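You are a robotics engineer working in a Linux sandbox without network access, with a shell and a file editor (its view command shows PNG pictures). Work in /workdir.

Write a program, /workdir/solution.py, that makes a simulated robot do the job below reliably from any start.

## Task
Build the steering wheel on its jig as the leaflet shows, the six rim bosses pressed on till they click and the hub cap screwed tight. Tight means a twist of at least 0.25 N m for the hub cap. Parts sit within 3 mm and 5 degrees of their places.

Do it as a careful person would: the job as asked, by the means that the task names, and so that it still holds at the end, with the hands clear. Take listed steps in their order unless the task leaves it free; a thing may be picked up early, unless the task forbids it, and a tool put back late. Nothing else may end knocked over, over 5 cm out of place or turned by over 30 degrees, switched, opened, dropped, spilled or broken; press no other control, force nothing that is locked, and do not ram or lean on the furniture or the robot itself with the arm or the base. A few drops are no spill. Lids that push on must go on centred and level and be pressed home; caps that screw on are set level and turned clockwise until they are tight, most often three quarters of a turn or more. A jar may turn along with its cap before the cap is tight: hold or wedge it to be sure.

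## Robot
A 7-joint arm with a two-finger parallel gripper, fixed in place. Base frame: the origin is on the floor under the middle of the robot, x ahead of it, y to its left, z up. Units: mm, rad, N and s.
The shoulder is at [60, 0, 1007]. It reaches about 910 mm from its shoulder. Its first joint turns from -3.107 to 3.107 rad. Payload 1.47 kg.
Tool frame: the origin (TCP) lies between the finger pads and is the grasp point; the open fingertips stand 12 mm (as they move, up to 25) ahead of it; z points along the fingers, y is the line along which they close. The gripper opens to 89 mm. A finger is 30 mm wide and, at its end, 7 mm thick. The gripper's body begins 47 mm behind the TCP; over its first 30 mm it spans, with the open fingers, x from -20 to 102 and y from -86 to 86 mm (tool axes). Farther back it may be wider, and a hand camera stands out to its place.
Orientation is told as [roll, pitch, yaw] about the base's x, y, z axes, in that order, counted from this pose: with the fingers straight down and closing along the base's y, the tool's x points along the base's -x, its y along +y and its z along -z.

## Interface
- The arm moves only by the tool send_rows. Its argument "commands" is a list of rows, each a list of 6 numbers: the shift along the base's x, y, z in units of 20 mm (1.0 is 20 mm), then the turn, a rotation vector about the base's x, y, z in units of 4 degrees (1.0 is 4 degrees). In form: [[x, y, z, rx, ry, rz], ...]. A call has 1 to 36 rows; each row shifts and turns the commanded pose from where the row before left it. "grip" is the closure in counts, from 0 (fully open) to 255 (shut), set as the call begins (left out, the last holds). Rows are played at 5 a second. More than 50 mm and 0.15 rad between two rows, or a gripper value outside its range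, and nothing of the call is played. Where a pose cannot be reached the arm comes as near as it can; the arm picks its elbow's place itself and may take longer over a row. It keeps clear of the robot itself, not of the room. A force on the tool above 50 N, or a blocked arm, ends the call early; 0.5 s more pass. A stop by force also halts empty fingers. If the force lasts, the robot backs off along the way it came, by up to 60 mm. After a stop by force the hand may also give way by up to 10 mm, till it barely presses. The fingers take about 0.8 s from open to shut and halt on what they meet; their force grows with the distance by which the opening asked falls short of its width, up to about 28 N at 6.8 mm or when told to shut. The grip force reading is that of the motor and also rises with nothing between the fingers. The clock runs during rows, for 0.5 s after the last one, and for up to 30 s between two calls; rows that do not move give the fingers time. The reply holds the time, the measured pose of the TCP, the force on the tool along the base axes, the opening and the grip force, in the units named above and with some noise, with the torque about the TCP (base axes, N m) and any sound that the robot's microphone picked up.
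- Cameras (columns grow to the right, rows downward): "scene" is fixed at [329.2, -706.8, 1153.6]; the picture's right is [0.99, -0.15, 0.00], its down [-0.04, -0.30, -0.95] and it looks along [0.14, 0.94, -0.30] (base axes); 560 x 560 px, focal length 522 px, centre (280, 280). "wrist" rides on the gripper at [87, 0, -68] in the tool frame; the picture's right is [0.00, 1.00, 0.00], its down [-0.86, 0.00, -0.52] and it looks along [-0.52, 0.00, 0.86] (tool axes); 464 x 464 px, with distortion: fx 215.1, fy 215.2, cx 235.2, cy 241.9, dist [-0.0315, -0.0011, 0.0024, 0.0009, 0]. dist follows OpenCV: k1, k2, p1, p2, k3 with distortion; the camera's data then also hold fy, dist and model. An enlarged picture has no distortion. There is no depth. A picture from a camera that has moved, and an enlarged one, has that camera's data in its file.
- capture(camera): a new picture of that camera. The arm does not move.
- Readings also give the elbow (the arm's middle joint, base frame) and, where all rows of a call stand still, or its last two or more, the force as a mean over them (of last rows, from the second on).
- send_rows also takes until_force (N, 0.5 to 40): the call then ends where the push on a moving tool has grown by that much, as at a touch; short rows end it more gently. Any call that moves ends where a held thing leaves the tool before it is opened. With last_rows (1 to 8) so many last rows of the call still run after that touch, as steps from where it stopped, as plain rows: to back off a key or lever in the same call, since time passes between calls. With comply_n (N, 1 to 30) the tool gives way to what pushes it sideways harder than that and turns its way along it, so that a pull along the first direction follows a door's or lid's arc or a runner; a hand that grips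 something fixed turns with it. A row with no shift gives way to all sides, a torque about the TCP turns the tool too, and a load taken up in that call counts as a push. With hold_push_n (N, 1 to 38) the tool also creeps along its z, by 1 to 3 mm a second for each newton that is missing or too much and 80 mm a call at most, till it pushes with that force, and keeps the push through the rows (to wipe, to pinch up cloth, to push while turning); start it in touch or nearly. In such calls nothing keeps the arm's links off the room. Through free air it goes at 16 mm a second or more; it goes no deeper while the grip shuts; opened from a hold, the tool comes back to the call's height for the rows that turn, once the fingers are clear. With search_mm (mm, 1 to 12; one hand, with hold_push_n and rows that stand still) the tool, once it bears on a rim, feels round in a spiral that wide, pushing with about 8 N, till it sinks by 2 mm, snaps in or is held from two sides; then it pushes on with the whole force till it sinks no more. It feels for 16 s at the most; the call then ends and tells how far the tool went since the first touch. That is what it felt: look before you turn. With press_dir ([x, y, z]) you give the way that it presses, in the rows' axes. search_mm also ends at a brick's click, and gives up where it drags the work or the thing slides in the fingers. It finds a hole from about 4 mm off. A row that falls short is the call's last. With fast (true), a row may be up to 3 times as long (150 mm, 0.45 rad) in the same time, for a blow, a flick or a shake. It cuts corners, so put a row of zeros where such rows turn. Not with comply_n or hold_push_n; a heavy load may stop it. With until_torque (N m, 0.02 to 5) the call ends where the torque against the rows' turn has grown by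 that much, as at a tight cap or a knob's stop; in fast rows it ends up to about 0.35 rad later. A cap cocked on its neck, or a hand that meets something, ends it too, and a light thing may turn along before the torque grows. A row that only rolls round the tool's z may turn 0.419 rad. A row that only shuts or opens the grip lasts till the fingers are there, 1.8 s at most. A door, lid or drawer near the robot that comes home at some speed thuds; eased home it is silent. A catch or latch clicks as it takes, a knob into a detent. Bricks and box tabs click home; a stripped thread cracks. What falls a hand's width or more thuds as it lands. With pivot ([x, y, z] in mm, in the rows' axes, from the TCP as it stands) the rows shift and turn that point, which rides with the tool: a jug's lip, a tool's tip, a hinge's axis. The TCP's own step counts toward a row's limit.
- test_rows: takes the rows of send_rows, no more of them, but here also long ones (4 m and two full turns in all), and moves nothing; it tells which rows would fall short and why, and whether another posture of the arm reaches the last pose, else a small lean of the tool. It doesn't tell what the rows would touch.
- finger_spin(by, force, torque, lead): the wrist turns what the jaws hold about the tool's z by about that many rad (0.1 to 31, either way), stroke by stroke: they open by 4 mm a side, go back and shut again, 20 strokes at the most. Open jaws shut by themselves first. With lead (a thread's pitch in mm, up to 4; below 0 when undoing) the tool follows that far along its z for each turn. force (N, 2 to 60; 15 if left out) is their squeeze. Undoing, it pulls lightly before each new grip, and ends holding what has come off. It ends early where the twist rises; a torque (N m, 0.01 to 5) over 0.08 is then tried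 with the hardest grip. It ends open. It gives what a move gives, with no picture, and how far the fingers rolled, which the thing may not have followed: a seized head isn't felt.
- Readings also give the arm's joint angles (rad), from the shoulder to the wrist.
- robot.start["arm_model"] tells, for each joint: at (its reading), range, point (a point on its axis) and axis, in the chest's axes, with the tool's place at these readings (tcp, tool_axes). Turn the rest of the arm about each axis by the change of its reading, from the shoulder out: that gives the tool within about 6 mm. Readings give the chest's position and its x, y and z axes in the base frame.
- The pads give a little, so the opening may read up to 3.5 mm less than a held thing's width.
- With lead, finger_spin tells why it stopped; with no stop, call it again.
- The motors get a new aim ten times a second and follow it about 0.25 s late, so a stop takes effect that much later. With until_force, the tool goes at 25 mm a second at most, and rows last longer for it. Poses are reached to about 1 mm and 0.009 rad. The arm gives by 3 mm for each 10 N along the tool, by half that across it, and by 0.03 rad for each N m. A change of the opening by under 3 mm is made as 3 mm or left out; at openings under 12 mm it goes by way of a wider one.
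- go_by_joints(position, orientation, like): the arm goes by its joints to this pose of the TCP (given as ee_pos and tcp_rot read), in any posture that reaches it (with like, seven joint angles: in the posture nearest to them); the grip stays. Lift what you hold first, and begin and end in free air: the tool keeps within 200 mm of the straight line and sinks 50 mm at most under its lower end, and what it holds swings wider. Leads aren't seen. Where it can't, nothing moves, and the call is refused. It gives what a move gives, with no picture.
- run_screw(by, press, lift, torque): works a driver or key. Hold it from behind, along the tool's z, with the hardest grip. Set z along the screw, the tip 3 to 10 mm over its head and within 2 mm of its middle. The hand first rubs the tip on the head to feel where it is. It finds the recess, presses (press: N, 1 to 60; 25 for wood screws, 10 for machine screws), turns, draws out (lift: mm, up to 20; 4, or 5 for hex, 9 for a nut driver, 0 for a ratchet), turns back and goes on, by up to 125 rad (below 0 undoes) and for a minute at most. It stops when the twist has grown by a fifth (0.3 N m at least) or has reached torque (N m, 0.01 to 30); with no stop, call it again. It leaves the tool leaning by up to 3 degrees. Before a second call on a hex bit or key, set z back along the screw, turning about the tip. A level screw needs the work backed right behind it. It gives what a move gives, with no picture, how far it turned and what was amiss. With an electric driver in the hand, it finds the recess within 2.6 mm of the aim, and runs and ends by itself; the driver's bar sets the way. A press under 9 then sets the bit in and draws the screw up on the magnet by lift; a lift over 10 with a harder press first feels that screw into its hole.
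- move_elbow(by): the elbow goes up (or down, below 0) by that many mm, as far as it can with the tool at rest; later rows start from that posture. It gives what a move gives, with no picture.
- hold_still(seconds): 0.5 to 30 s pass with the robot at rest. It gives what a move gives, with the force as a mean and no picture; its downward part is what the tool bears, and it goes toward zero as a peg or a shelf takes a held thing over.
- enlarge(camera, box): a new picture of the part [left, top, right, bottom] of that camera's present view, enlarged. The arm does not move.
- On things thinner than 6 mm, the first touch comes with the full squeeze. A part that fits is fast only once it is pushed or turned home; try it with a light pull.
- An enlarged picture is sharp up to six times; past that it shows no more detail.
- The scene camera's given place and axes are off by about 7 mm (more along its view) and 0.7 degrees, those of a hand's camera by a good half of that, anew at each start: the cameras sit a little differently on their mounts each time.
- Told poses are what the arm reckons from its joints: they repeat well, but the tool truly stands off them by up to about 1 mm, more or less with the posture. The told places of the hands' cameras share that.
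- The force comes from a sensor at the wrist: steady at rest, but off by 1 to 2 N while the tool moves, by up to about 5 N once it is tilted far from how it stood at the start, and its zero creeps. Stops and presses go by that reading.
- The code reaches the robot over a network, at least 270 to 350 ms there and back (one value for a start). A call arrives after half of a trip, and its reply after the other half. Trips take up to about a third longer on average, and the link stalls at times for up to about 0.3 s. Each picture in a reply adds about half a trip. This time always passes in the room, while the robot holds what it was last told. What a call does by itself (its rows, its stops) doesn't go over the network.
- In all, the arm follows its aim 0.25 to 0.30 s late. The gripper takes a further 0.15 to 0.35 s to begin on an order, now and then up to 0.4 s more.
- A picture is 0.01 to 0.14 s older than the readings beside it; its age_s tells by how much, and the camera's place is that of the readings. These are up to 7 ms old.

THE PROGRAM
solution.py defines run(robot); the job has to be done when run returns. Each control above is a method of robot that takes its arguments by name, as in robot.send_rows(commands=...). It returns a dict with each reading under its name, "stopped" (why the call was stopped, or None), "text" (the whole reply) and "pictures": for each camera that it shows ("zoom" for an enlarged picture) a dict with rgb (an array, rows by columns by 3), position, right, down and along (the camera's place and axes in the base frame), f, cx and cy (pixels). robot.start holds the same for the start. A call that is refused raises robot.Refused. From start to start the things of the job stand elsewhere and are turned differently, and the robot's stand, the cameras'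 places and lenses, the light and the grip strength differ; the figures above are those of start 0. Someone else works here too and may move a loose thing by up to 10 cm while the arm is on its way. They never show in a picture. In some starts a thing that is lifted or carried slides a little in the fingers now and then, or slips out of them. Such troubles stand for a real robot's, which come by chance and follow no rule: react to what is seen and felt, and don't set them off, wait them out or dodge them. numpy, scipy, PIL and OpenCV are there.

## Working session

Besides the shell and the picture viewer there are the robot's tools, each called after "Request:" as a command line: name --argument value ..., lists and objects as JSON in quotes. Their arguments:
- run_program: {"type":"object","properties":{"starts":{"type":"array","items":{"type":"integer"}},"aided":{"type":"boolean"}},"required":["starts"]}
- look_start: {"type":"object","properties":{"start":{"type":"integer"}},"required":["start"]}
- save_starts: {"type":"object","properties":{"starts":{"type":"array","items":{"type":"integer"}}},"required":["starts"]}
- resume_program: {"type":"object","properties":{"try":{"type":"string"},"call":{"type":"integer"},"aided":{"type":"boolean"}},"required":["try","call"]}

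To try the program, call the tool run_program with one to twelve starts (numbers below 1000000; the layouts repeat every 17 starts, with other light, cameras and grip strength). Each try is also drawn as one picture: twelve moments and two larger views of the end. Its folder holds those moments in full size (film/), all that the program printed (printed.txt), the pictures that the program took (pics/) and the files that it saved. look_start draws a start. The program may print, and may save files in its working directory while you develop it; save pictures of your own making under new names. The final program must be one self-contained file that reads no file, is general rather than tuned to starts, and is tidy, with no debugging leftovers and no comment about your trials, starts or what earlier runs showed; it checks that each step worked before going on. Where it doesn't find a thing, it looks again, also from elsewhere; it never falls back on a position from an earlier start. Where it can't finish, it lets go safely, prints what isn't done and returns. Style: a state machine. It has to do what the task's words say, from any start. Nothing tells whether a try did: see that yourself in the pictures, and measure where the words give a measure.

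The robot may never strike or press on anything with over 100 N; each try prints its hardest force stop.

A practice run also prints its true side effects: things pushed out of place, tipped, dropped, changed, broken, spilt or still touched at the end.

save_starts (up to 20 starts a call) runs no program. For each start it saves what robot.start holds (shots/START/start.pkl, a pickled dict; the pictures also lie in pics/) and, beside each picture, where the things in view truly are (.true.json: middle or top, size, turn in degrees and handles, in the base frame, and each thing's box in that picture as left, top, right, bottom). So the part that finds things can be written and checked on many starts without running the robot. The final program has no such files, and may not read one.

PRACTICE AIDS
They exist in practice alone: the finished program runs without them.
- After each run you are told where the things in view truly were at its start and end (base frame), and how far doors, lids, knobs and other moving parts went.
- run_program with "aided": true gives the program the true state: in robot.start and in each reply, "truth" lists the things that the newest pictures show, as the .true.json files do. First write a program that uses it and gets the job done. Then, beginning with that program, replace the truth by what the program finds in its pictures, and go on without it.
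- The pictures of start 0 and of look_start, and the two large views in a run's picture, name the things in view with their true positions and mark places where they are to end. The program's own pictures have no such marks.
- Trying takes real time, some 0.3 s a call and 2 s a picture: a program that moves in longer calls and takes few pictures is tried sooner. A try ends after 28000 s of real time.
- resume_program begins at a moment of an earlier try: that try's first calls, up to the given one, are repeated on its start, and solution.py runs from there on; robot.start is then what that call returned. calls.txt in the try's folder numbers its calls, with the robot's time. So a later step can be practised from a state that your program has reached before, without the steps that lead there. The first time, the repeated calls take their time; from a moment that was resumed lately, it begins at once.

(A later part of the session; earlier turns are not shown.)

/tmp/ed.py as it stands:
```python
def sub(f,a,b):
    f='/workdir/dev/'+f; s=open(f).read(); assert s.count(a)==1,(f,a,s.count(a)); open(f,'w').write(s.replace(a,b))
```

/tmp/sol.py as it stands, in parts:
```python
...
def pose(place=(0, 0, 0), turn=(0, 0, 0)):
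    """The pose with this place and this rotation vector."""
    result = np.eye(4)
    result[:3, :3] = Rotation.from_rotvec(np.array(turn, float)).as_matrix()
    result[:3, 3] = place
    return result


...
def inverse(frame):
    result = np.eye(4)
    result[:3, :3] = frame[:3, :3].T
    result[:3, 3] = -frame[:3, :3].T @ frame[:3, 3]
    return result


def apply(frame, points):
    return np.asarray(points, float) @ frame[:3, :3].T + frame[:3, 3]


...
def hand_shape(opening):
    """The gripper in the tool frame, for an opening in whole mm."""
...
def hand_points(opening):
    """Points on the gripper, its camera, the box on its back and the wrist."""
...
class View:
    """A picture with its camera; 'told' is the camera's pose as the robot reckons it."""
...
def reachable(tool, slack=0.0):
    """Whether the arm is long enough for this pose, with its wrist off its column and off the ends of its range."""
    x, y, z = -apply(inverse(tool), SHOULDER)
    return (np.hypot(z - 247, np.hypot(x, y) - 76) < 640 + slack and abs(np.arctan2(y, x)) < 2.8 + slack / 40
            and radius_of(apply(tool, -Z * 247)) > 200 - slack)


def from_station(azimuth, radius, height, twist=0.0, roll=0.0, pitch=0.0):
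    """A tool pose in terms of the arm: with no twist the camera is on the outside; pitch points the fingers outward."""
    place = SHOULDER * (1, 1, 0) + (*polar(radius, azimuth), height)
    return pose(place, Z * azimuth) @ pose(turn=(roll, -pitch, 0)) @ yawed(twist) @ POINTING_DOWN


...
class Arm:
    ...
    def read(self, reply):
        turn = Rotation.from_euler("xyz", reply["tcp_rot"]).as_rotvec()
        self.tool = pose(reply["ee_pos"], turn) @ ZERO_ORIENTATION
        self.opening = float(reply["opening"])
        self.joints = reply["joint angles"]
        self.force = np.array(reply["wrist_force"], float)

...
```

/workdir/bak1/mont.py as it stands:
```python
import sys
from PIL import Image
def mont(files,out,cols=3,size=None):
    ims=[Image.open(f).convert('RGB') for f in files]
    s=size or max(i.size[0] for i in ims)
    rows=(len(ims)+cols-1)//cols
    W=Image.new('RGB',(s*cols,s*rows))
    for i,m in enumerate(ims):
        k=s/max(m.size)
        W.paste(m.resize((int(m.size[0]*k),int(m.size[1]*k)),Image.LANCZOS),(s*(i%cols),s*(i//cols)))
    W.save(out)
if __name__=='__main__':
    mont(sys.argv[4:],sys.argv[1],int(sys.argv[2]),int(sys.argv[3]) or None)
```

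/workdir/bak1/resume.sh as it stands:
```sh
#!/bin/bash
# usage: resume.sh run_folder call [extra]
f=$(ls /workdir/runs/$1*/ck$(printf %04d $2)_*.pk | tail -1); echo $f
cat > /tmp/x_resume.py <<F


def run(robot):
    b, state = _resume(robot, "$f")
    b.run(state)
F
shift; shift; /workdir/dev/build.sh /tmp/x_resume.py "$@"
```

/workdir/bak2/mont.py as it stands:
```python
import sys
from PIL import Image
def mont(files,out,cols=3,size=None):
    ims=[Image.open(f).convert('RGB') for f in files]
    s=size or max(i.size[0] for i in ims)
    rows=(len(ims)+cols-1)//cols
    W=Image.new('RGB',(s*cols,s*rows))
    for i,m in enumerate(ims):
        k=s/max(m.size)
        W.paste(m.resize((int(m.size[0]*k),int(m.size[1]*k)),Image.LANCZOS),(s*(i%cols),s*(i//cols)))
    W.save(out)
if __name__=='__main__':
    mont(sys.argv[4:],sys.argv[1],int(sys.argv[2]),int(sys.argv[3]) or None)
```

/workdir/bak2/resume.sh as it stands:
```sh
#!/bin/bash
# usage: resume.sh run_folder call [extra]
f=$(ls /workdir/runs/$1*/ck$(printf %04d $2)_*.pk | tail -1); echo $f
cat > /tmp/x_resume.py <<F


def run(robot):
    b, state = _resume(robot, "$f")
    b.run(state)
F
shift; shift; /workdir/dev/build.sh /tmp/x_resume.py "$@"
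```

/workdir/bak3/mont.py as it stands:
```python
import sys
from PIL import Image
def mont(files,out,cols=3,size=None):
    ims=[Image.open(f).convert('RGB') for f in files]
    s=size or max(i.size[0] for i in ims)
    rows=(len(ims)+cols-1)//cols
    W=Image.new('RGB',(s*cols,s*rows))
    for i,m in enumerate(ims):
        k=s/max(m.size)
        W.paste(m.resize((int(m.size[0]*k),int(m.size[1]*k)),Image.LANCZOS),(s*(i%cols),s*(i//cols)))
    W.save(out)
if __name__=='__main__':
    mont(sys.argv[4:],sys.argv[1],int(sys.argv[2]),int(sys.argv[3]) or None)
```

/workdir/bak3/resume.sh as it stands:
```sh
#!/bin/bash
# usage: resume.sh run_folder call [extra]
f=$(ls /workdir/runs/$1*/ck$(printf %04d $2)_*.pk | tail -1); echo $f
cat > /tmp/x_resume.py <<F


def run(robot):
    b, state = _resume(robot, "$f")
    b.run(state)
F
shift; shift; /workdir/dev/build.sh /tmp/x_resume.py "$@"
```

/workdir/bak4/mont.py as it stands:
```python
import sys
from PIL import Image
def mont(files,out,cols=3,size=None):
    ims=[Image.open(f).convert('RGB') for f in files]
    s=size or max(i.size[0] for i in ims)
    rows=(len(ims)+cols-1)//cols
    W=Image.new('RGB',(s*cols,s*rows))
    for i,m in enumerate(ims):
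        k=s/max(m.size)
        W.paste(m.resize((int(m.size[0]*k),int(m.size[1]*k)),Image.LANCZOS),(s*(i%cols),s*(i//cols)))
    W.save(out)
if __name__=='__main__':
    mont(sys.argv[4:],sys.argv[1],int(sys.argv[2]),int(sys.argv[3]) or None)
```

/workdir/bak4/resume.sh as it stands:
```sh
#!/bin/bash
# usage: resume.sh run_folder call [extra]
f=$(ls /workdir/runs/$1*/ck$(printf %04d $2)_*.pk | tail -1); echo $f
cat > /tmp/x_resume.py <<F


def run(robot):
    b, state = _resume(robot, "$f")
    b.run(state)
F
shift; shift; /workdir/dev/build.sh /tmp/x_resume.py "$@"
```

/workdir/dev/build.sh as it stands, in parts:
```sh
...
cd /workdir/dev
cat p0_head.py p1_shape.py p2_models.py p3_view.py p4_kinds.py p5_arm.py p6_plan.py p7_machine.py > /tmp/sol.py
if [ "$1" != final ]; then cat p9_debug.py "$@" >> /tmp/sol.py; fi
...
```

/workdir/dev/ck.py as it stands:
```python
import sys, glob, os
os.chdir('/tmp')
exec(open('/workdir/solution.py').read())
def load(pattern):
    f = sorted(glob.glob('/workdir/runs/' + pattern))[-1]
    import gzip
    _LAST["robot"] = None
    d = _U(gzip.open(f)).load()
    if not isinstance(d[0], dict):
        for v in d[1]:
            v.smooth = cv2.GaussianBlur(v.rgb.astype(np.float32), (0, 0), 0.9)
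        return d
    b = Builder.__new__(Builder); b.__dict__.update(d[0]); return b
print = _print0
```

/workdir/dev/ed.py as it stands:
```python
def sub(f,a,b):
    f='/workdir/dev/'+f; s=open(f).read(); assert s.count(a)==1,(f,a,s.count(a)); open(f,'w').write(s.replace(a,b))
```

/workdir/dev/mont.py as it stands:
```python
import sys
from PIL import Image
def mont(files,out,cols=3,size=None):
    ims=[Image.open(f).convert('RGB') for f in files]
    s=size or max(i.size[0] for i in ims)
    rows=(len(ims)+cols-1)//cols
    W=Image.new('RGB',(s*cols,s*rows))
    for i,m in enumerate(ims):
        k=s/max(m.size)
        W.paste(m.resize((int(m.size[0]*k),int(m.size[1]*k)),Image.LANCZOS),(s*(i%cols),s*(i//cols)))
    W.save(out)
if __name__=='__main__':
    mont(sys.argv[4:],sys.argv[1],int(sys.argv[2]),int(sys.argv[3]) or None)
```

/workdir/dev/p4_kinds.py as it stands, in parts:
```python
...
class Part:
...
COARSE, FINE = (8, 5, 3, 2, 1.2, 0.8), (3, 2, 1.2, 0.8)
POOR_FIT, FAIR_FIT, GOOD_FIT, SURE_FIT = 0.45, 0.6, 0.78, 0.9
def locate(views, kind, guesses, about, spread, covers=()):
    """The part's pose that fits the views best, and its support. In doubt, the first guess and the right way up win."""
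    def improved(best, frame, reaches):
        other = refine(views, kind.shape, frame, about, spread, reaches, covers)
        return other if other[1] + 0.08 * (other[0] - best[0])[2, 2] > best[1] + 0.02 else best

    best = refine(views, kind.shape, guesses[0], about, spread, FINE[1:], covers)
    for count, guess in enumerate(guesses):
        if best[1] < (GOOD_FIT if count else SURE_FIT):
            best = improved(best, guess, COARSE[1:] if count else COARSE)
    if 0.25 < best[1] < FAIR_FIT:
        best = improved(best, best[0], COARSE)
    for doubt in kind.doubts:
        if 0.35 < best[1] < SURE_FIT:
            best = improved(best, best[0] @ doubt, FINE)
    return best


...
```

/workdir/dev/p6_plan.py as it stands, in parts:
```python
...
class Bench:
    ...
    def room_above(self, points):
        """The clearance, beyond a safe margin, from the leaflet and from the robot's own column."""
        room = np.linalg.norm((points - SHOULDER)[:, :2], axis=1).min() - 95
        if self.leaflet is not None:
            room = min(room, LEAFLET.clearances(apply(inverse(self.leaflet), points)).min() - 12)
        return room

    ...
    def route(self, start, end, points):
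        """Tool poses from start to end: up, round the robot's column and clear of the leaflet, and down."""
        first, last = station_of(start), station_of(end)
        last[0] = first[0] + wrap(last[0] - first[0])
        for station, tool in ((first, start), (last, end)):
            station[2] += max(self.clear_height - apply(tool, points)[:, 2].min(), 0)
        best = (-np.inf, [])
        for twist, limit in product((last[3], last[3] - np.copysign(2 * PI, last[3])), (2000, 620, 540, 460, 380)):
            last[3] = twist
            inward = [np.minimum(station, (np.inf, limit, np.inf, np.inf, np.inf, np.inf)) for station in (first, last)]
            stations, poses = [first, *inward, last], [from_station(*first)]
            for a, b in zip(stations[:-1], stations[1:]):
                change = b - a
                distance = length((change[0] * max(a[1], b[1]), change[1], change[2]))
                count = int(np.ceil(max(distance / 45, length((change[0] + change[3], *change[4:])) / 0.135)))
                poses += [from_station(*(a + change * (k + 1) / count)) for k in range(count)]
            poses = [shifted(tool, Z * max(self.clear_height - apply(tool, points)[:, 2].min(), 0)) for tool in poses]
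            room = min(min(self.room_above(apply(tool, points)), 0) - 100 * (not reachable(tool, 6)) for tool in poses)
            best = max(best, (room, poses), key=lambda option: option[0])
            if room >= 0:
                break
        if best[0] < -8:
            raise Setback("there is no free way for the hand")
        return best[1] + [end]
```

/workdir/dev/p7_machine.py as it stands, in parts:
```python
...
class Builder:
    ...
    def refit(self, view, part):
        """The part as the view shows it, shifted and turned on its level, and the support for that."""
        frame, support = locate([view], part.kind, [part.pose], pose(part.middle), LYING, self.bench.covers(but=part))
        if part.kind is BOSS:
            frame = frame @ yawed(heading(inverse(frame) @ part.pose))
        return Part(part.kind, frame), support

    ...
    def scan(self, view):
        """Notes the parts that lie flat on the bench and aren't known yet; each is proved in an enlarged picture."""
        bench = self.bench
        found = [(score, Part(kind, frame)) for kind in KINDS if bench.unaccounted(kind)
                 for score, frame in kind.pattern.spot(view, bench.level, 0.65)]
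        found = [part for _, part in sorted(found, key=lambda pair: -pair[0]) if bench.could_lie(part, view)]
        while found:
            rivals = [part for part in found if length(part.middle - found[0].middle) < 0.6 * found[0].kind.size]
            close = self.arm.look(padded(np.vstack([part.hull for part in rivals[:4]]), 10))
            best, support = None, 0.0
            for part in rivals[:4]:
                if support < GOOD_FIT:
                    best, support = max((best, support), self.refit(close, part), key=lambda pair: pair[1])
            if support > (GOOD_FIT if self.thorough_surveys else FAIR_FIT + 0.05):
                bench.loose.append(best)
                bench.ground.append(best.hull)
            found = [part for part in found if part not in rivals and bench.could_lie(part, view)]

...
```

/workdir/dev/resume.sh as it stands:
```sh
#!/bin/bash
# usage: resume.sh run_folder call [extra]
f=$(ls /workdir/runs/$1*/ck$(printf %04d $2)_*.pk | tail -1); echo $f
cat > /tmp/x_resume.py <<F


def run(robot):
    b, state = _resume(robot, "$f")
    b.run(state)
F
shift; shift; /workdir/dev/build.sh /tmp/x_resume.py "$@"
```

```bash
cd /workdir/runs/044_start124; grep -n "boss" log.txt | grep -v "at\[ *[3-5]" | cut -c1-200 | head -50; grep -n "FORCE\|force" log.txt | grep -v until_force | cut -c1-250 | head
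```

```text
34:   fit16 boss sup 0.92 n146 try0/1 d[ 1.85 -0.44  0.  ] r[ 0. -0. -0.] at[634.02  77.36 740.67] h-0 up1.000
35:   fit17 boss sup 0.93 n148 try0/1 d[ 2.45 -0.35  0.  ] r[ 0.  0. -0.] at[656.68 142.63 740.67] h-0 up1.000
36:   fit18 boss sup 0.88 n145 try0/3 d[ 1.17 -1.06  0.  ] r[ 0. -0. -0.] at[664.46 -11.21 740.67] h-0 up1.000
37:   fit19 boss sup 0.85 n62 try3/4 d[ 0.94  1.99 -0.  ] r[-180.      0.31   -0.  ] at[827.13 144.76 752.67] h-0 up-1.000
65:   fit41 boss sup 0.90 n146 try0/1 d[ 1.06 -0.48  0.  ] r[ 0.  0. -0.] at[694.16 -87.53 740.67] h-0 up1.000
488:== look real 596 rim boss at [664.46 -11.21 746.67] r605 fetch False lean 0 twist 0.02 open 43 site [-0.  -0.   1.5]
490:   fit193 boss sup 0.97 n145 try0/1 d[ 0.35  0.38 -0.  ] r[-0. -0.  0.] at[664.81 -10.83 740.67] h0 up1.000
493:   fit194 boss sup 0.99 n145 try0/1 d[-0.15  0.12  0.  ] r[ 0.  0. -0.] at[664.67 -10.71 740.67] h-0 up1.000
498:   fit195 boss sup 1.00 n96 try0/1 d[-0.04  0.45 -0.26] r[-0.52  0.33  0.01] at[665.1  -10.74 773.68] h-0 up1.000
527:== look real 682 rim boss at [656.68 142.63 746.67] r613 fetch False lean 0 twist 0.03 open 42 site [-0.   0.   1.5]
529:   fit202 boss sup 0.98 n145 try0/1 d[ 0.22  0.02 -0.  ] r[ 0.   -0.    0.01] at[656.9  142.65 740.67] h0 up1.000
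532:   fit203 boss sup 1.00 n144 try0/1 d[-0.12  0.55  0.  ] r[ 0. -0. -0.] at[656.78 143.2  740.67] h-0 up1.000
537:   fit204 boss sup 0.99 n94 try0/1 d[ 0.53  0.45 -0.08] r[ 0.01  0.39 -0.01] at[657.83 142.36 772.89] h-0 up1.000
565:== look real 763 rim boss at [529.55 208.61 746.67] r514 fetch False lean 0 twist 0.11 open 43 site [ 0.  -0.   1.5]
603:== look real 847 rim boss at [694.16 -87.53 746.67] r640 fetch False lean 0 twist -0.12 open 42 site [-0.  -0.   1.5]
605:   fit220 boss sup 0.99 n144 try0/1 d[0.03 0.52 0.  ] r[-0. -0. -0.] at[694.19 -87.01 740.67] h-0 up1.000
608:   fit221 boss sup 0.96 n144 try0/1 d[-0.02  0.24  0.  ] r[ 0.    0.   -0.01] at[694.17 -86.78 740.67] h-0 up1.000
613:   fit222 boss sup 0.95 n96 try0/1 d[ 0.12  0.06 -0.24] r[ 0.02  0.45 -0.  ] at[694.83 -87.46 773.23] h-0 up1.000
641:== look real 932 rim boss at [634.02  77.36 746.67] r579 fetch False lean 0 twist 0.13 open 42 site [-0.   0.   1.5]
643:   fit229 boss sup 1.00 n145 try0/1 d[0.03 0.09 0.  ] r[ 0.   -0.   -0.01] at[634.04  77.45 740.67] h-0 up1.000
646:   fit230 boss sup 1.00 n144 try0/1 d[ 0.12  0.33 -0.  ] r[ 0. -0.  0.] at[634.16  77.77 740.67] h0 up1.000
651:   fit231 boss sup 1.00 n102 try0/1 d[ 0.67  0.59 -0.28] r[-0.46  0.33 -0.01] at[634.49  76.86 773.34] h-0 up1.000
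679:== look real 1010 rim boss at [827.13 144.76 746.67] r781 fetch True lean 24 twist -2.78 open 43 site [ 7.24 -4.51  1.89]
681:   fit238 boss sup 0.81 n135 try1/3 d[ 0.03 -2.88 -0.  ] r[ 0. -0.  0.] at[827.16 141.88 752.67] h0 up-1.000
684:   fit239 boss sup 0.70 n137 try0/3 d[-0.62 -0.63 -0.  ] r[ 0. -0.  0.] at[826.54 141.25 752.67] h0 up-1.000
687:GRIP: the fingers closed to 0 mm, which is not on the rim boss
692:   fit240 boss sup 0.99 n156 try1/2 d[1.09 1.85 0.  ] r[ 0. -0. -0.] at[839.13 141.78 740.67] h-0 up1.000
695:== look real 1030 rim boss at [839.13 141.78 746.67] r792 fetch True lean 21 twist -0.18 open 43 site [11.47  0.    6.68]
697:   fit241 boss sup 0.91 n133 try0/1 d[0.22 0.08 0.  ] r[ 0.    0.   -0.01] at[839.35 141.86 740.67] h-0 up1.000
700:   fit242 boss sup 0.97 n135 try0/1 d[-0.    0.02  0.  ] r[ 0.    0.   -0.01] at[839.35 141.88 740.67] h-0 up1.000
705:   fit243 boss sup 0.94 n101 try0/1 d[ 0.2   0.99 -0.33] r[ 0.03  0.56 -0.57] at[839.26 141.06 773.04] h0 up1.000
708:   fit244 boss sup 0.96 n100 try0/1 d[ 0.19  0.08 -0.23] r[ 0.19 -0.   -0.02] at[678.09 122.35 772.99] h1 up1.000
715:   fit245 boss sup 0.95 n133 try0/1 d[ 0.04 -0.3   0.  ] r[ 0.  0. -0.] at[678.09 121.86 740.67] h0 up1.000
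717:== look real 1057 rim boss at [678.09 121.86 746.67] r630 fetch False lean 0 twist 0.08 open 42 site [-0.   0.   1.5]
719:   fit246 boss sup 0.99 n145 try0/1 d[ 0.29  0.12 -0.  ] r[ 0. -0.  0.] at[678.38 121.98 740.67] h0 up1.000
722:   fit247 boss sup 0.99 n144 try0/1 d[ 0.08 -0.01  0.  ] r[ 0. -0. -0.] at[678.46 121.97 740.67] h0 up1.000
727:   fit248 boss sup 1.00 n94 try0/1 d[ 0.55  0.73 -0.46] r[-0.21  0.46 -0.01] at[679.35 121.36 772.82] h0 up1.000
730:   fit249 boss sup 1.00 n94 try0/1 d[ 0.08  0.02 -0.18] r[ 0.2  0.1 -0. ] at[278.34 282.08 800.95] h30 up1.000
733:   fit251 boss sup 1.00 n94 try0/1 d[-0.03 -0.11 -0.08] r[ 0.12  0.14 -0.  ] at[278.49 284.07 788.56] h30 up1.000
743:   fit254 boss sup 0.99 n145 try0/1 d[-0.19  0.38 -0.  ] r[ 0.   -0.    0.01] at[278.35 283.31 780.67] h30 up1.000
765:   fit266 boss sup 0.99 n150 try0/1 d[-0.   -0.02  0.  ] r[-0.  0. -0.] at[278.2  283.13 778.67] h30 up1.000
805:rim boss: done
686:   #466 t774 send_ 1 {'grip': 254} p[826.1 144.3 777.1] F[ 0.2 -2.6  1.6] Mz0.17 op0.0 q[ 0.4  1.1 -0.3  1.1  0.5  0.6  2.5] az0.2 stops so far: 1, the hardest at 50 N | stopped in row 1: the force on the tool passed its limit at 50 N (the readin
789:   #533 t946 finge 0 {'by': 31.0, 'force': 28, 'torque': 0.4, 'lead': 1.75} p[382.4 311.1 811.9] F[ 0.7 -0.4 -0.5] Mz-0.01 op48.0 q[ 0.7  0.2  0.1  2.3 -0.   0.7  2.6] az0.8 stops so far: 1, the hardest at 50 N | fingers rolled: 18.326 | strokes:
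790:   #534 t994 finge 0 {'by': 31.0, 'force': 28, 'torque': 0.4, 'lead': 1.75} p[382.6 312.4 810. ] F[ 0.4 -0.3 -0.4] Mz0.0 op48.4 q[ 0.3  0.2  0.5  2.3 -0.2  0.7 -0.7] az0.8 stops so far: 1, the hardest at 50 N | fingers rolled: 6.737 | strokes: 5 
```

```bash
cd /workdir/dev; cat p3_view.py; cat p9_debug.py
```

```text
# ---------------------------------------------------------------- pictures and fitting

class View:
    """A picture with its camera; 'told' is the camera's pose as the robot reckons it."""

    def __init__(self, picture):
        axes = Rotation.from_matrix(np.array([picture[k] for k in ("right", "down", "along")], float).T)
        self.told = pose(picture["position"], axes.as_rotvec())
        self.focal = float(picture["f"])
        self.centre = np.array([picture["cx"], picture["cy"]], float) - 0.5
        self.rgb = np.asarray(picture["rgb"])[..., :3]
        self.smooth = cv2.GaussianBlur(self.rgb.astype(np.float32), (0, 0), 0.9)
        self.camera, self.tool, self.hand = self.told, None, None

    def pixels(self, seen):
        """The pixels of points given in the camera's frame."""
        return seen[..., :2] / np.maximum(seen[..., 2:], 1.0) * self.focal + self.centre

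    def project(self, points):
        return self.pixels(apply(inverse(self.camera), points))

    def inside(self, pixels, margin=0):
        return ((pixels >= margin) & (pixels <= np.array(self.rgb.shape[1::-1]) - 1 - margin)).all(-1)

    def on_level(self, pixels, height):
        """Where the rays through these pixels meet a level plane."""
        pixels = np.atleast_2d(pixels)
        rays = np.c_[(pixels - self.centre) / self.focal, np.ones(len(pixels))] @ self.camera[:3, :3].T
        return self.camera[:3, 3] + rays * ((height - self.camera[2, 3]) / np.minimum(rays[:, 2:], -1e-3))

    def colours(self, pixels):
        flat = pixels.reshape(len(pixels), -1, 2).astype(np.float32)
        found = cv2.remap(self.smooth, flat[..., 0], flat[..., 1], cv2.INTER_LINEAR, borderMode=cv2.BORDER_REPLICATE)
        return found.reshape(*pixels.shape[:-1], 3)

    @cached_property
    def classes(self):
        """How much each pixel looks like each material, from 0 to 1. The grey bench sets the white."""
        level = np.log(self.smooth + 6)
        tint = level[..., ::2] - level[..., 1:2]
        light = np.percentile(level[..., 1], 80)
        bright = tint[(level[..., 1] >= light - 0.15) & (abs(tint).max(2) < 0.2)]
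        white = np.zeros(2)
        for width in (0.3, 0.08, 0.08, 0.08):
            near = bright[np.linalg.norm(bright - white, axis=1) < width]
            white = np.median(near, axis=0) if len(near) else white
        red, blue = np.moveaxis(tint - white, 2, 0)
        margins = {"wood": ((red + 0.75 * blue) / 0.08, (red - 0.08) / 0.1),
                   "brass": ((-0.5 * blue - red - 0.02) / 0.05, (-blue - 0.15) / 0.1),
                   "bronze": ((-0.62 * blue - red) / 0.05, (-blue - 0.45) / 0.15),
                   "green": ((-red - 0.2 * blue - 0.02) / 0.06, (0.06 - blue) / 0.06, (blue + 0.3) / 0.1),
                   "tan": ((red - 0.05) / 0.05, (-blue - red) / 0.04),
                   "grey": ((0.16 - np.hypot(red, blue)) / 0.06, (level[..., 1] - light + 0.75) / 0.15)}
        return {name: np.clip(np.min(each, axis=0), 0, 1) for name, each in margins.items()}

    def values(self, chart, points):
        """What a chart over the picture's pixels holds for these points; 0 outside of it."""
        pixels = self.project(points)
        seen = self.inside(pixels)
        columns, rows = np.moveaxis((pixels * seen[..., None] + 0.5).astype(int), -1, 0)
        return chart[rows, columns] * seen

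    def shows(self, material, points):
        return self.values(self.classes[material], points)

    def covered(self, things):
        """The pixels on or next to these things, each given as (shape, pose, ...)."""
        mask = np.zeros(self.rgb.shape[:2], np.uint8)
        for shape, frame, *_ in things:
            into = inverse(self.camera) @ frame
            for seen in (apply(into, corners) for corners in shape.corners):
                if seen[:, 2].min() < 20:
                    seen = np.linspace(seen[:, None], seen[None], 12).reshape(-1, 3)
                    seen = seen[seen[:, 2] > 20]
                if len(seen):
                    cv2.fillConvexPoly(mask, cv2.convexHull(np.round(self.pixels(seen)).astype(np.int32)), 1)
        return cv2.dilate(mask, np.ones((5, 5))) > 0

    def contrast(self, pixels, normals, reach):
        """Edge strength at steps along each normal: (steps, strength, plain slope). Hue counts over shade."""
        steps = np.arange(-np.ceil(reach) - 1.5, np.ceil(reach) + 1.6, 0.5)
        line = pixels[:, None] + normals[:, None] * steps[:, None]
        side = normals[:, None, ::-1] * (1.5, -1.5)
        colour = (self.colours(line - side) + self.colours(line) + self.colours(line + side)) / 3
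        change, level = colour[:, 4:] - colour[:, :-4], colour[:, 2:-2].mean(2, keepdims=True) + 14
        hue = unit(colour[:, 2:-2] + 4)
        shade = (change * hue).sum(2, keepdims=True)
        slope = np.sqrt(((change - shade * hue) ** 2).sum(2) + 0.15 * shade[..., 0] ** 2)
        return steps[2:-2], slope / level[..., 0], np.linalg.norm(change, axis=2)


EDGE_STRENGTH = 0.035


@dataclass
class Sight:
    """One shape in one view. 'relation' gives its pose in the camera's frame for the fit's unknowns."""
    view: View
    shape: Shape
    relation: object
    covers: list = field(default_factory=list)
    weight: float = 1.0

    def trace(self, unknowns):
        """Chooses the edge points that can be seen; covers are (shape, pose in the base frame, margin)."""
        relation = self.relation(unknowns)
        eye = inverse(relation)[:3, 3]
        points, tangents, keep = self.shape.outline(eye)
        seen = apply(relation, points)
        keep &= (seen[:, 2] > 20) & self.view.inside(self.view.pixels(seen), 4)
        keep &= abs((unit(points - eye) * tangents).sum(1)) < 0.93
        keep[keep] = ~self.shape.hides(points[keep], eye, -0.25)
        for shape, frame, margin in self.covers:
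            into = inverse(frame) @ self.view.camera
            keep[keep] = ~shape.hides(apply(into, seen[keep]), into[:3, 3], margin)
        self.kept, self.points, self.tangents = keep, points[keep], tangents[keep]

    def place(self, unknowns):
        """Pixels, normals and pixels per mm of the traced points."""
        relation = self.relation(unknowns)
        seen = apply(relation, self.points)
        pixels = self.view.pixels(seen)
        along = unit(self.view.pixels(apply(relation, self.points + 0.1 * self.tangents)) - pixels)
        return pixels, along[:, ::-1] * (1, -1), self.view.focal / np.maximum(seen[:, 2], 1.0)

    def match(self, unknowns, reach):
        """Finds the picture's edge within so many mm of each traced point."""
        pixels, self.normals, self.scale = self.place(unknowns)
        self.found, self.trust = pixels, np.zeros(len(pixels))
        if not len(pixels):
            return
        span = np.clip(reach * self.scale, 2.0, 45.0)[:, None]
        steps, strength, slope = self.view.contrast(pixels, self.normals, span.max())
        peak = np.zeros(slope.shape, bool)
        peak[:, 1:-1] = (slope[:, 1:-1] >= slope[:, :-2]) & (slope[:, 1:-1] > slope[:, 2:])
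        peak &= (abs(steps) <= span) & (strength > EDGE_STRENGTH)
        merit = peak * np.sqrt(np.minimum(strength, 0.4)) * np.exp(-0.7 * (steps / span) ** 2)
        rows, best = np.arange(len(pixels)), np.clip(merit.argmax(1), 1, len(steps) - 2)
        before, at, after = (slope[rows, best + k] for k in (-1, 0, 1))
        offset = steps[best] + 0.25 * np.clip((before - after) / np.minimum(before - 2 * at + after, -1e-6), -1, 1)
        self.found = pixels + self.normals * offset[:, None]
        self.trust = (merit[rows, best] > 0) * np.minimum(strength[rows, best] / 0.12, 1.0)

    def misses(self, unknowns):
        """How far, in mm, each traced point lies off the edge that was found for it."""
        pixels = self.view.pixels(apply(self.relation(unknowns), self.points))
        return ((pixels - self.found) * self.normals).sum(1) / self.scale

    def support(self, unknowns):
        """The share of the traced points that lie on an edge of the picture."""
        near = abs(self.misses(unknowns)) < np.maximum(0.6, 1.0 / self.scale)
        return float((near & (self.trust > 0)).sum() / max(len(near), 20))


def fit(sights, spread, reaches):
    """Robust least squares over the sights' edges. 'spread' tells how far each unknown may lie from zero."""
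    spread = np.array(spread, float)
    unknowns = np.zeros(len(spread))
    for reach in reaches:
        for sight in sights:
            sight.trace(unknowns)
            sight.match(unknowns, reach)
        trust = np.concatenate([sight.trust * sight.weight for sight in sights])
        limit = np.concatenate([np.maximum(0.3 * reach, 0.5 / sight.scale) for sight in sights])

        def misses(values):
            return np.concatenate([sight.misses(values) for sight in sights])

        base = misses(unknowns)
        slopes = np.array([misses(unknowns + 1e-3 * row) - base for row in np.diag(spread)]).T * 1e3
        step = np.zeros(len(spread))
        for _ in range(6):
            weights = trust / (1 + ((base + slopes @ step) / limit) ** 2) ** 2
            normal = slopes.T @ (slopes * weights[:, None]) + np.eye(len(spread))
            step = -np.linalg.solve(normal, slopes.T @ (weights * base) + unknowns / spread)
        unknowns = unknowns + step * spread
    return unknowns


def refine(views, shape, frame, about, spread, reaches, covers):
    """Fits a shape's pose by shifts and turns in the frame 'about'; gives the pose and its support."""
    local = inverse(about) @ frame
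    sights = [Sight(view, shape, lambda x, camera=inverse(view.camera) @ about: camera @ pose(x[:3], x[3:]) @ local,
                    [view.hand, *covers]) for view in views]
    x = fit(sights, spread, reaches)
    return about @ pose(x[:3], x[3:]) @ local, np.average([sight.support(x) for sight in sights],
                                                          weights=[len(sight.points) + 20 for sight in sights])


@dataclass
class Pattern:
    """Where a thing shows which material: probes are (material, weight, points), and the first point is the anchor."""
    probes: list
    turns: np.ndarray
    cell: float = 4.0

    def spot(self, view, level, least=0.55):
        """The poses on a level plane at which the view shows this pattern, with their scores, the best first."""
        material, anchor = self.probes[0][0], np.array(self.probes[0][2][0], float)
        rows, columns = np.nonzero(view.classes[material] > 0.4)
        seeds = view.on_level(np.c_[columns, rows], level + anchor[2])
        seeds = seeds[np.linalg.norm((seeds - SHOULDER)[:, :2], axis=1) < 1000]
        seeds = seeds[np.unique(np.round(seeds / self.cell), axis=0, return_index=True)[1]]
        scores = np.zeros((len(self.turns), len(seeds)))
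        for score, turn in zip(scores, self.turns):
            alive = np.arange(len(seeds))
            for index, (material, weight, points) in enumerate(self.probes):
                spots = seeds[alive, None] + apply(yawed(turn), points - anchor)
                score[alive] += weight * view.shows(material, spots).mean(1)
                alive = alive[score[alive] + sum(max(w, 0) for _, w, _ in self.probes[index + 1:]) >= least]
        found = []
        while scores.size and scores.max() >= least and len(found) < 80:
            best = scores.max()
            turn, seed = np.unravel_index(scores.argmax(), scores.shape)
            change = wrap(self.turns - self.turns[turn])
            alike, near = abs(change) < 0.5, np.linalg.norm(seeds - seeds[seed], axis=1) < 6 * self.cell
            peak = np.maximum(scores[np.ix_(alike, near)] - best + 0.08, 0)
            place = np.average(seeds[near], 0, peak.sum(0))
            angle = self.turns[turn] + np.average(change[alike], 0, peak.sum(1))
            found.append((best, pose(place, Z * angle) @ pose(-anchor)))
            scores[np.ix_(abs(change) < 0.8, near)] = 0
        return found


def oval(left, up, width, height):
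    return [on_leaflet(left + width * x, up + height * y) for x, y, _ in ring(1, 0, 12, 0.26)]


ALL_ROUND = np.radians(np.arange(0, 360, 5))
JIG_PATTERN = Pattern([
    ("green", 0.5, ring(108, 17, 6) + ring(109, 17, 6, 0.09) + ring(109, 17, 6, -0.09)),
    ("tan", 0.5, ring(75, 12, 6, 0.3) + ring(125, 12, 6, SIXTH / 2)),
    ("tan", -0.5, ring(185, 6, 12))], ALL_ROUND, cell=6.0)
LEAFLET_PATTERN = Pattern([
    ("brass", 0.4, [on_leaflet(left + step, up) for left, up in ((27, 70), (156, 62), (-123, 60)) for step in (0, 9, -9)]),
    ("wood", 0.6, oval(24, 68, 51, 37) + oval(-124, 60, 39, 39)),
    ("wood", -0.6, oval(24, 68, 80, 62) + oval(-124, 60, 68, 66))], np.radians(np.arange(0, 360, 2)), cell=3.0)


# ================================================================ DEVELOPMENT HOOKS
import sys as _sys, time as _time, pickle as _pickle, traceback as _tb
np.set_printoptions(suppress=True, precision=2, linewidth=200)
_N = {"call": 0, "fit": 0, "t0": _time.time(), "clock": 0, "state": ""}
_call0, _refine0, _fit0 = Arm.call, refine, fit
_LAST = {}
_print0 = print


def print(*a, **k):
    s = " ".join(map(str, a))
    with open("log.txt", "a") as f:
        f.write(s + "\n")
    if not s.startswith(("   ", "==")):
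        _print0(f"{_N['call']} " + s.replace("; the commanded pose is now the measured one", "").replace("a move fell short: ", "")[:130])


def _call(self, name, **k):
    r = _call0(self, name, **k)
    _N["call"] += 1
    _N["clock"] = r.get("clock", _N["clock"])
    if name not in ("enlarge", "capture"):
        opts = {a: b for a, b in k.items() if a not in ("commands", "like", "orientation", "position")}
        extra = [l for l in r["text"].split("\n") if not l.startswith(("chest", "elbow", "joint", "clock", "ee_pos", "tcp_rot", "wrist_force", "moment", "opening", "finger_force", "mean force"))]
        print(f"   #{_N['call']} t{_N['clock']:.0f} {name[:5]} {len(k.get('commands', []))} {opts} p{np.array(r['ee_pos'])} F{np.array(r['wrist_force'])} Mz{r['moment'][2]} op{r['opening']} q{np.round(r['joint angles'], 1)} az{azimuth_of(apply(self.tool, -Z * 247)):.1f} {' | '.join(extra)[:400].replace('the force on the tool changed by as much as was asked; the commanded pose now lies on the row', 'TOUCH').replace("'s line, as far along as the tool got", "")}")
    return r


def _fit(sights, spread, reaches):
    x = _fit0(sights, spread, reaches)
    _LAST["s"], _LAST["x"] = sights, x
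    if len(x) > 6:
        print("   calib", np.round(x, 4).tolist(), [round(s.support(x), 2) for s in sights])
    return x


def _draw(name, f, sup, x, sights, note=""):
    _N["fit"] += 1
    print(f"   fit{_N['fit']} {name} sup {sup:.2f} n{len(sights[0].points)} {note} at{f[:3, 3]} h{np.degrees(heading(f)):.0f} up{f[2, 2]:.3f}")
    ims = []
    for s in sights:
        im = np.clip((s.view.rgb / 255.0) ** 0.75 * 255, 0, 255).astype(np.uint8)
        if len(s.points):
            px, m = s.place(x)[0], abs(s.misses(x))
            for p, t, e, sc in zip(px, s.trust, m, s.scale):
                cv2.circle(im, tuple(np.round(p * 16).astype(int).tolist()), 12, (0, 255, 0) if t > 0 and e < max(0.6, 1 / sc) else (255, 0, 255), -1, cv2.LINE_AA, 4)
        cv2.putText(im, f"{_N['fit']} {_N['state']} {sup:.2f}", (4, 16), 0, 0.55, (255, 255, 0), 2)
        ims.append(im)
    cv2.imwrite(f"fit{_N['fit']:04d}.jpg", np.hstack(ims)[..., ::-1])


def _refine(views, shape, frame, about, spread, reaches, covers):
    f, sup = _refine0(views, shape, frame, about, spread, reaches, covers)
    x = _LAST["x"]
    if any(k.shape is shape for k in KINDS):
        _LAST.setdefault("tries", []).append((f, sup, x, _LAST["s"]))
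    else:
        _draw("wheel", f, sup, x, _LAST["s"], f"d{x[:3]} r{np.degrees(x[3:])}")
    return f, sup


_locate0 = locate


def locate(views, kind, guesses, about, spread, covers=()):
    _LAST["tries"] = []
    f, sup = _locate0(views, kind, guesses, about, spread, covers)
    i = next(i for i, t in enumerate(_LAST["tries"]) if t[0] is f)
    d = inverse(about) @ f @ inverse(guesses[0]) @ about
    _draw(kind.name.split()[-1], f, sup, *_LAST["tries"][i][2:], f"try{i}/{len(_LAST['tries'])} d{d[:3, 3]} r{np.degrees(turn_between(np.eye(4), d))}")
    return f, sup


_move0 = Arm.move


def _move(self, *a, **k):
    _move0(self, *a, **k)


Arm.call, refine, fit, Arm.move = _call, _refine, _fit, _move


class _P(_pickle.Pickler):
    def persistent_id(self, o):
        if isinstance(o, Kind):
            return ("kind", KINDS.index(o))
        if o is _LAST.get("robot"):
            return ("robot", 0)
        if isinstance(o, type) and o.__name__ in ("Part", "Grasp", "Seat", "Bench", "Arm", "View", "Shape", "Site"):
            return ("class", o.__name__)
        if isinstance(o, State):
            return ("state", o.name)

    def reducer_override(self, o):
        if type(o).__name__ in ("Part", "Grasp", "Seat", "Bench", "Arm", "View", "Shape", "Site"):
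            return object.__new__, (type(o),), o.__dict__
        return NotImplemented


class _U(_pickle.Unpickler):
    def persistent_load(self, p):
        return {"kind": lambda: KINDS[p[1]], "robot": lambda: _LAST["robot"], "class": lambda: globals()[p[1]], "state": lambda: State[p[1]]}[p[0]]()


def _save(self, name):
    import gzip
    _LAST["robot"] = self.arm.robot
    lens = self.arm.lens
    lens.rgb, lens.smooth = np.zeros_like(lens.rgb), None
    lens.__dict__.pop("classes", None)
    with gzip.open(f"ck{_N['call']:04d}_{name}.pk", "wb", 1) as f:
        _P(f).dump((self.__dict__, _N["call"], _N["fit"]))


def _resume(robot, path):
    import gzip
    _LAST["robot"] = robot
    b = Builder.__new__(Builder)
    try:
        b.__init__(type("R", (), {"start": _pickle.load(open("/workdir/shots/0/start.pkl", "rb"))}))
    except Exception:
        _tb.print_exc(file=_sys.stdout)
    d, _N["call"], _N["fit"] = _U(gzip.open(path)).load()
    for key in ("arm", "bench"):
        for a, v in getattr(b, key).__dict__.items():
            d[key].__dict__.setdefault(a, v)
    b.__dict__.update(d)
    return b, State[path.split("_")[-1][:-3].upper()]


def _wrap_state(name):
    inner = getattr(Builder, name)

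    def outer(self):
        _N["state"] = name
        g = self.grasp
        info = ""
        if name == "look":
            info = f"{g.part.kind.name} at {g.part.middle} r{radius_of(g.part.middle):.0f} fetch {self.fetching} lean {np.degrees(lean(g.tool)):.0f} twist {station_of(g.tool)[3]:.2f} open {g.opening} site {apply(inverse(g.part.pose) @ g.tool, Z * fingertip(g.site.width))}"
        if name == "insert":
            info = f"seat {self.seat.index} twist {station_of(self.arm.tool)[3]:.2f}"
        if name in ("choose", "grip", "carry", "insert", "press", "tighten", "park", "recover", "check", "inspect"):
            _save(self, name)
        print(f"== {name} real {_time.time() - _N['t0']:.0f} {info}")
        try:
            return inner(self)
        except Setback:
            raise
        except Exception:
            _tb.print_exc(file=_sys.stdout)
            raise
    setattr(Builder, name, outer)


for _s in State:
    if _s is not State.DONE:
        _wrap_state(_s.name.lower())


_lower0, _find0 = Builder.lower, Bench.find_anyhow


def _lower(self, *a):
    gap = _lower0(self, *a)
    print(f"   gap {gap:.1f}")
    return gap


def _find(self, views, kind, place):
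    import gzip
    for v in views:
        v.__dict__.pop("classes", None)
    sm = [v.smooth for v in views]
    for v in views:
        v.smooth = None
    with gzip.open(f"seek{_N['call']:04d}.pk", "wb", 1) as f:
        _P(f).dump((self, views, kind, place))
    for v, s in zip(views, sm):
        v.smooth = s
    part, support = _find0(self, views, kind, place)
    print("   " * int(support < 0.45 or (part.pose[2, 2] > 0.99 and part.middle[2] - self.level < 15)) + f"SEEK {kind.name[-5:]} {support:.2f}", "" if part is None else f"up {part.pose[2, 2]:.1f} z {part.middle[2] - self.level:.0f} rjig {length((part.middle - self.jig[:3, 3])[:2]):.0f}")
    return part, support


Builder.lower, Bench.find_anyhow = _lower, _find
```

```bash
cd /workdir/runs/044_start124; python /workdir/dev/mont.py /tmp/m.jpg 4 400 fit0019.jpg fit0238.jpg fit0239.jpg fit0240.jpg; sed -n 676,694p log.txt | cut -c1-260
```

```text
   #459 t757 send_ 3 {} p[487.8 339.5 814.8] F[-6.4 -5.4 26.3] Mz-0.01 op0.0 q[ 0.4  0.5  0.3  1.9 -0.2  0.8  0. ] az0.7 heard: snap
   #460 t759 send_ 4 {} p[484.8 337.1 828.3] F[ 0.5 -0.5 -0.4] Mz-0.01 op0.0 q[ 0.4  0.4  0.3  1.9 -0.2  0.8  0. ] az0.7 
== choose real 1010 
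== look real 1010 rim boss at [827.13 144.76 746.67] r781 fetch True lean 24 twist -2.78 open 43 site [ 7.24 -4.51  1.89]
   #461 t766 send_ 28 {'grip': 1} p[796.1 141.9 836.2] F[ 0.5 -2.9  0. ] Mz0.17 op88.3 q[ 0.4  0.9 -0.4  1.3  0.5  0.6  2.5] az0.2 
   fit238 boss sup 0.81 n135 try1/3 d[ 0.03 -2.88 -0.  ] r[ 0. -0.  0.] at[827.16 141.88 752.67] h0 up-1.000
== grip real 1016 
   #463 t769 send_ 3 {'grip': 132} p[812.1 142.1 799.7] F[ 0.3 -3.1 -0.3] Mz0.18 op42.5 q[ 0.4  1.  -0.3  1.2  0.5  0.6  2.5] az0.2 
   fit239 boss sup 0.70 n137 try0/3 d[-0.62 -0.63 -0.  ] r[ 0. -0.  0.] at[826.54 141.25 752.67] h0 up-1.000
   #465 t772 send_ 8 {'until_force': 6} p[824.5 143.9 773.2] F[ 0.5 -2.7  0. ] Mz0.15 op42.5 q[ 0.4  1.1 -0.3  1.1  0.5  0.6  2.5] az0.2 
   #466 t774 send_ 1 {'grip': 254} p[826.1 144.3 777.1] F[ 0.2 -2.6  1.6] Mz0.17 op0.0 q[ 0.4  1.1 -0.3  1.1  0.5  0.6  2.5] az0.2 stops so far: 1, the hardest at 50 N | stopped in row 1: the force on the tool passed its limit at 50 N (the readings are from af
GRIP: the fingers closed to 0 mm, which is not on the rim boss
== recover real 1022 
   #467 t776 send_ 5 {} p[809.1 140.9 813.1] F[ 0.5 -3.   0. ] Mz0.18 op0.0 q[ 0.4  1.  -0.4  1.2  0.5  0.6  2.5] az0.2 stops so far: 1, the hardest at 50 N
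== survey real 1024 
   #468 t781 send_ 23 {'grip': 1} p[798.7 136.6 970.1] F[ 0.5 -3.2  0. ] Mz0.22 op88.3 q[ 0.1  0.7  0.1  1.3 -0.1  0.7  0.1] az0.2 stops so far: 1, the hardest at 50 N
   fit240 boss sup 0.99 n156 try1/2 d[1.09 1.85 0.  ] r[ 0. -0. -0.] at[839.13 141.78 740.67] h-0 up1.000
== survey real 1030 
== choose real 1030 
```

View /tmp/m.jpg

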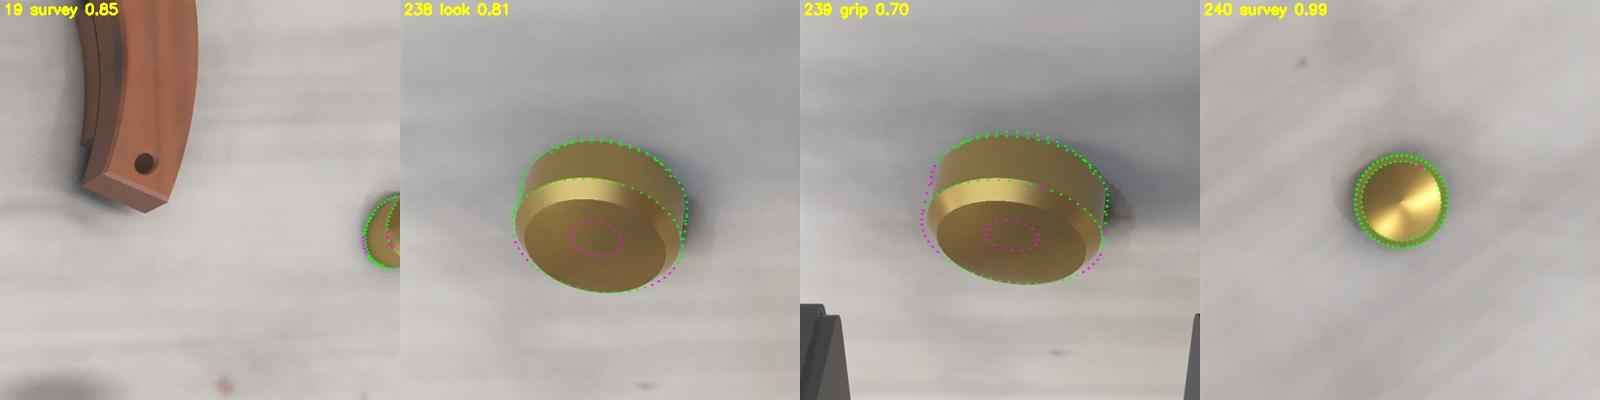

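```bash
cd /workdir/dev; ls ../runs/044_start124/pics | sed -n 1,5p; ls ../runs/044_start124/pics | grep "^46"; ls ../runs/044_start124/ck046*; cat ../runs/044_start124/pics/462*.json | head -50
```

```text
000_scene.json
000_scene.png
000_wrist.json
000_wrist.png
001_scene.json
461_zoom.json
461_zoom.png
463_zoom.json
463_zoom.png
465_zoom.json
465_zoom.png
../runs/044_start124/ck0460_choose.pk
../runs/044_start124/ck0462_grip.pk
../runs/044_start124/ck0466_recover.pkcat: '../runs/044_start124/pics/462*.json': No such file or directory
```

```bash
cd /workdir/dev; cat ../runs/044_start124/pics/463_zoom.json; cat > /tmp/ed1.py <<'E'
from ed import sub
sub('p4_kinds.py', '''            best = improved(best, best[0] @ doubt, FINE)
''', '''            best = improved(best, best[0] @ doubt, COARSE if doubt[2, 2] < 0 else FINE)
''')
sub('p7_machine.py', '''            if support > (GOOD_FIT if self.thorough_surveys else FAIR_FIT + 0.05):
''', '''            if support > (GOOD_FIT if self.thorough_surveys else FAIR_FIT + 0.05) and best.pose[2, 2] > 0:
''')
sub('p7_machine.py', '''"""Notes the parts that lie flat on the bench and aren't known yet; each is proved in an enlarged picture."""''',
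 '''"""Notes the parts that lie upright on the bench and aren't known yet; each is proved in an enlarged picture."""''')
sub('p6_plan.py', '''            room = min(min(self.room_above(apply(tool, points)), 0) - 100''', '''            poses = poses if reachable(poses[0], 6) else poses[1:]
            room = min(min(self.room_above(apply(tool, points)), 0) - 100''')
E
python /tmp/ed1.py 2>&1 || PYTHONPATH=. python /tmp/ed1.py; ./build.sh
cat > /tmp/t5.py <<'E'
exec(open('/workdir/dev/ck.py').read())
import json
from PIL import Image
b = load('044_start124/ck0462_grip.pk')
for n in (463, 465):
    d = json.load(open(f'/workdir/runs/044_start124/pics/{n}_zoom.json'))
    d = d.get('camera', d) if isinstance(d.get('camera'), dict) else d
    print(d.keys())
    d['rgb'] = np.array(Image.open(f'/workdir/runs/044_start124/pics/{n}_zoom.png'))
    v = View(d); v.camera = v.told @ b.arm.correction; v.tool = v.told @ inverse(b.arm.mount); v.hand = (hand_shape(89 if n == 463 else 42), v.tool, 1.5)
    p, s = b.refit(v, b.part); print(p.middle, p.pose[2, 2], s)
for c in (61, 62, 63, 68):
    try:
        b = load(f'044_start121/ck00{c}_*.pk')
        print(c, b.arm.aim[:3, 3], len(b.bench.route(b.arm.aim, from_station(0, 450, 1050, pitch=0.4), hand_points(89))))
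    except Exception as e: print(c, repr(e))
E
python /tmp/t5.py
```

```text
{"position": [430.2, 248.7, 894.4], "right": [0.4871, -0.8733, 0.0081], "down": [-0.7468, -0.4117, 0.5222], "along": [-0.4527, -0.2604, -0.8528], "f": 523.4, "cx": 240.4, "cy": 165.2, "age_s": 0.078}2150 /workdir/solution.py
dict_keys(['position', 'right', 'down', 'along', 'f', 'cx', 'cy', 'age_s'])
   fit1 boss sup 0.00 n0 try0/2 d[-0.  0.  0.] r[0. 0. 0.] at[827.16 141.88 752.67] h0 up-1.000
[827.16 141.88 746.67] -1.0 0.0
dict_keys(['position', 'right', 'down', 'along', 'f', 'cx', 'cy', 'age_s'])
   fit2 boss sup 0.00 n0 try0/2 d[-0.  0.  0.] r[0. 0. 0.] at[827.16 141.88 752.67] h0 up-1.000
[827.16 141.88 746.67] -1.0 0.0
61 [555.43 512.36 838.53] 17
62 [556.  511.9 879.3] 16
63 [555.3 511.3 890.3] 16
68 [547.8 505.2 933.6] 15
```

```bash
cd /workdir/runs/044_start124/pics; grep -l '"position": \[7[0-9][0-9]' *zoom.json | tail -12 | while read f; do echo $f $(cut -c1-50 $f); done
```

```text
456_zoom.json {"position": [778.4, -109.8, 865.1], "right": [-0.
461_zoom.json {"position": [778.2, -109.9, 867.3], "right": [-0.
483_zoom.json {"position": [717.7, 98.6, 904.6], "right": [0.258
485_zoom.json {"position": [717.9, 98.9, 864.6], "right": [0.258
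489_zoom.json {"position": [717.8, 98.7, 866.4], "right": [0.259
511_zoom.json {"position": [701.7, 91.1, 863.9], "right": [-0.49
513_zoom.json {"position": [718.2, 91.8, 828.4], "right": [-0.49
529_zoom.json {"position": [738.3, 122.2, 896.3], "right": [0.00
536_zoom.json {"position": [713.1, 121.9, 928.3], "right": [0.00
538_zoom.json {"position": [761.5, 144.5, 904.7], "right": [0.26
540_zoom.json {"position": [762.1, 144.6, 865.1], "right": [0.26
544_zoom.json {"position": [761.9, 144.4, 867.4], "right": [0.26
```

```bash
cd /workdir/dev; sed -i 's/(463, 465)/(511, 513)/; s/n == 463/n == 511/' /tmp/t5.py; python /tmp/t5.py | head -8
```

```text
dict_keys(['position', 'right', 'down', 'along', 'f', 'cx', 'cy', 'age_s'])
   fit1 boss sup 0.99 n139 try2/3 d[3.97 1.64 0.  ] r[-180.   -0.   -0.] at[831.13 143.52 740.67] h0 up1.000
[831.13 143.52 746.67] 1.0 0.9928057553956834
dict_keys(['position', 'right', 'down', 'along', 'f', 'cx', 'cy', 'age_s'])
   fit2 boss sup 0.99 n134 try2/3 d[4.02 1.72 0.  ] r[-180.     -0.05   -0.  ] at[831.17 143.6  740.67] h0 up1.000
[831.17 143.6  746.67] 0.9999999999999998 0.9925373134328358
61 [555.43 512.36 838.53] 17
62 [556.  511.9 879.3] 16
```

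```bash
cd /workdir/dev; cat /tmp/x_stop1.py; ./resume.sh 044_start121 61; cat ../runs/044_start121/calls.txt | sed -n 55,66p | cut -c1-150
```

```text
_nf9 = Builder.note_fitted
_N["left"] = 1
def _nf(self):
    s = _nf9(self)
    _N["left"] -= 1
    return s if _N["left"] > 0 else State.DONE
Builder.note_fitted = _nf
/workdir/runs/044_start121/ck0061_recover.pk
2155 /workdir/solution.py
55 77.2 s enlarge
56 77.9 s enlarge
57 78.5 s enlarge
58 79.2 s enlarge
59 79.7 s enlarge
60 86.1 s send_rows
61 86.4 s enlarge
62 88.7 s send_rows
63 90.0 s send_rows
64 91.3 s send_rows
65 92.7 s send_rows
66 94.0 s send_rows
```

```bash
cd /workdir/dev; sed 's/= 1$/= 6/; s/-= 6/-= 1/' /tmp/x_stop1.py > /tmp/x_stop6.py; cat /tmp/x_stop6.py; ./resume.sh 044_start121 61 /tmp/x_stop6.py
```

```text
_nf9 = Builder.note_fitted
_N["left"] = 6
def _nf(self):
    s = _nf9(self)
    _N["left"] -= 1
    return s if _N["left"] > 0 else State.DONE
Builder.note_fitted = _nf
/workdir/runs/044_start121/ck0061_recover.pk
2162 /workdir/solution.py
```

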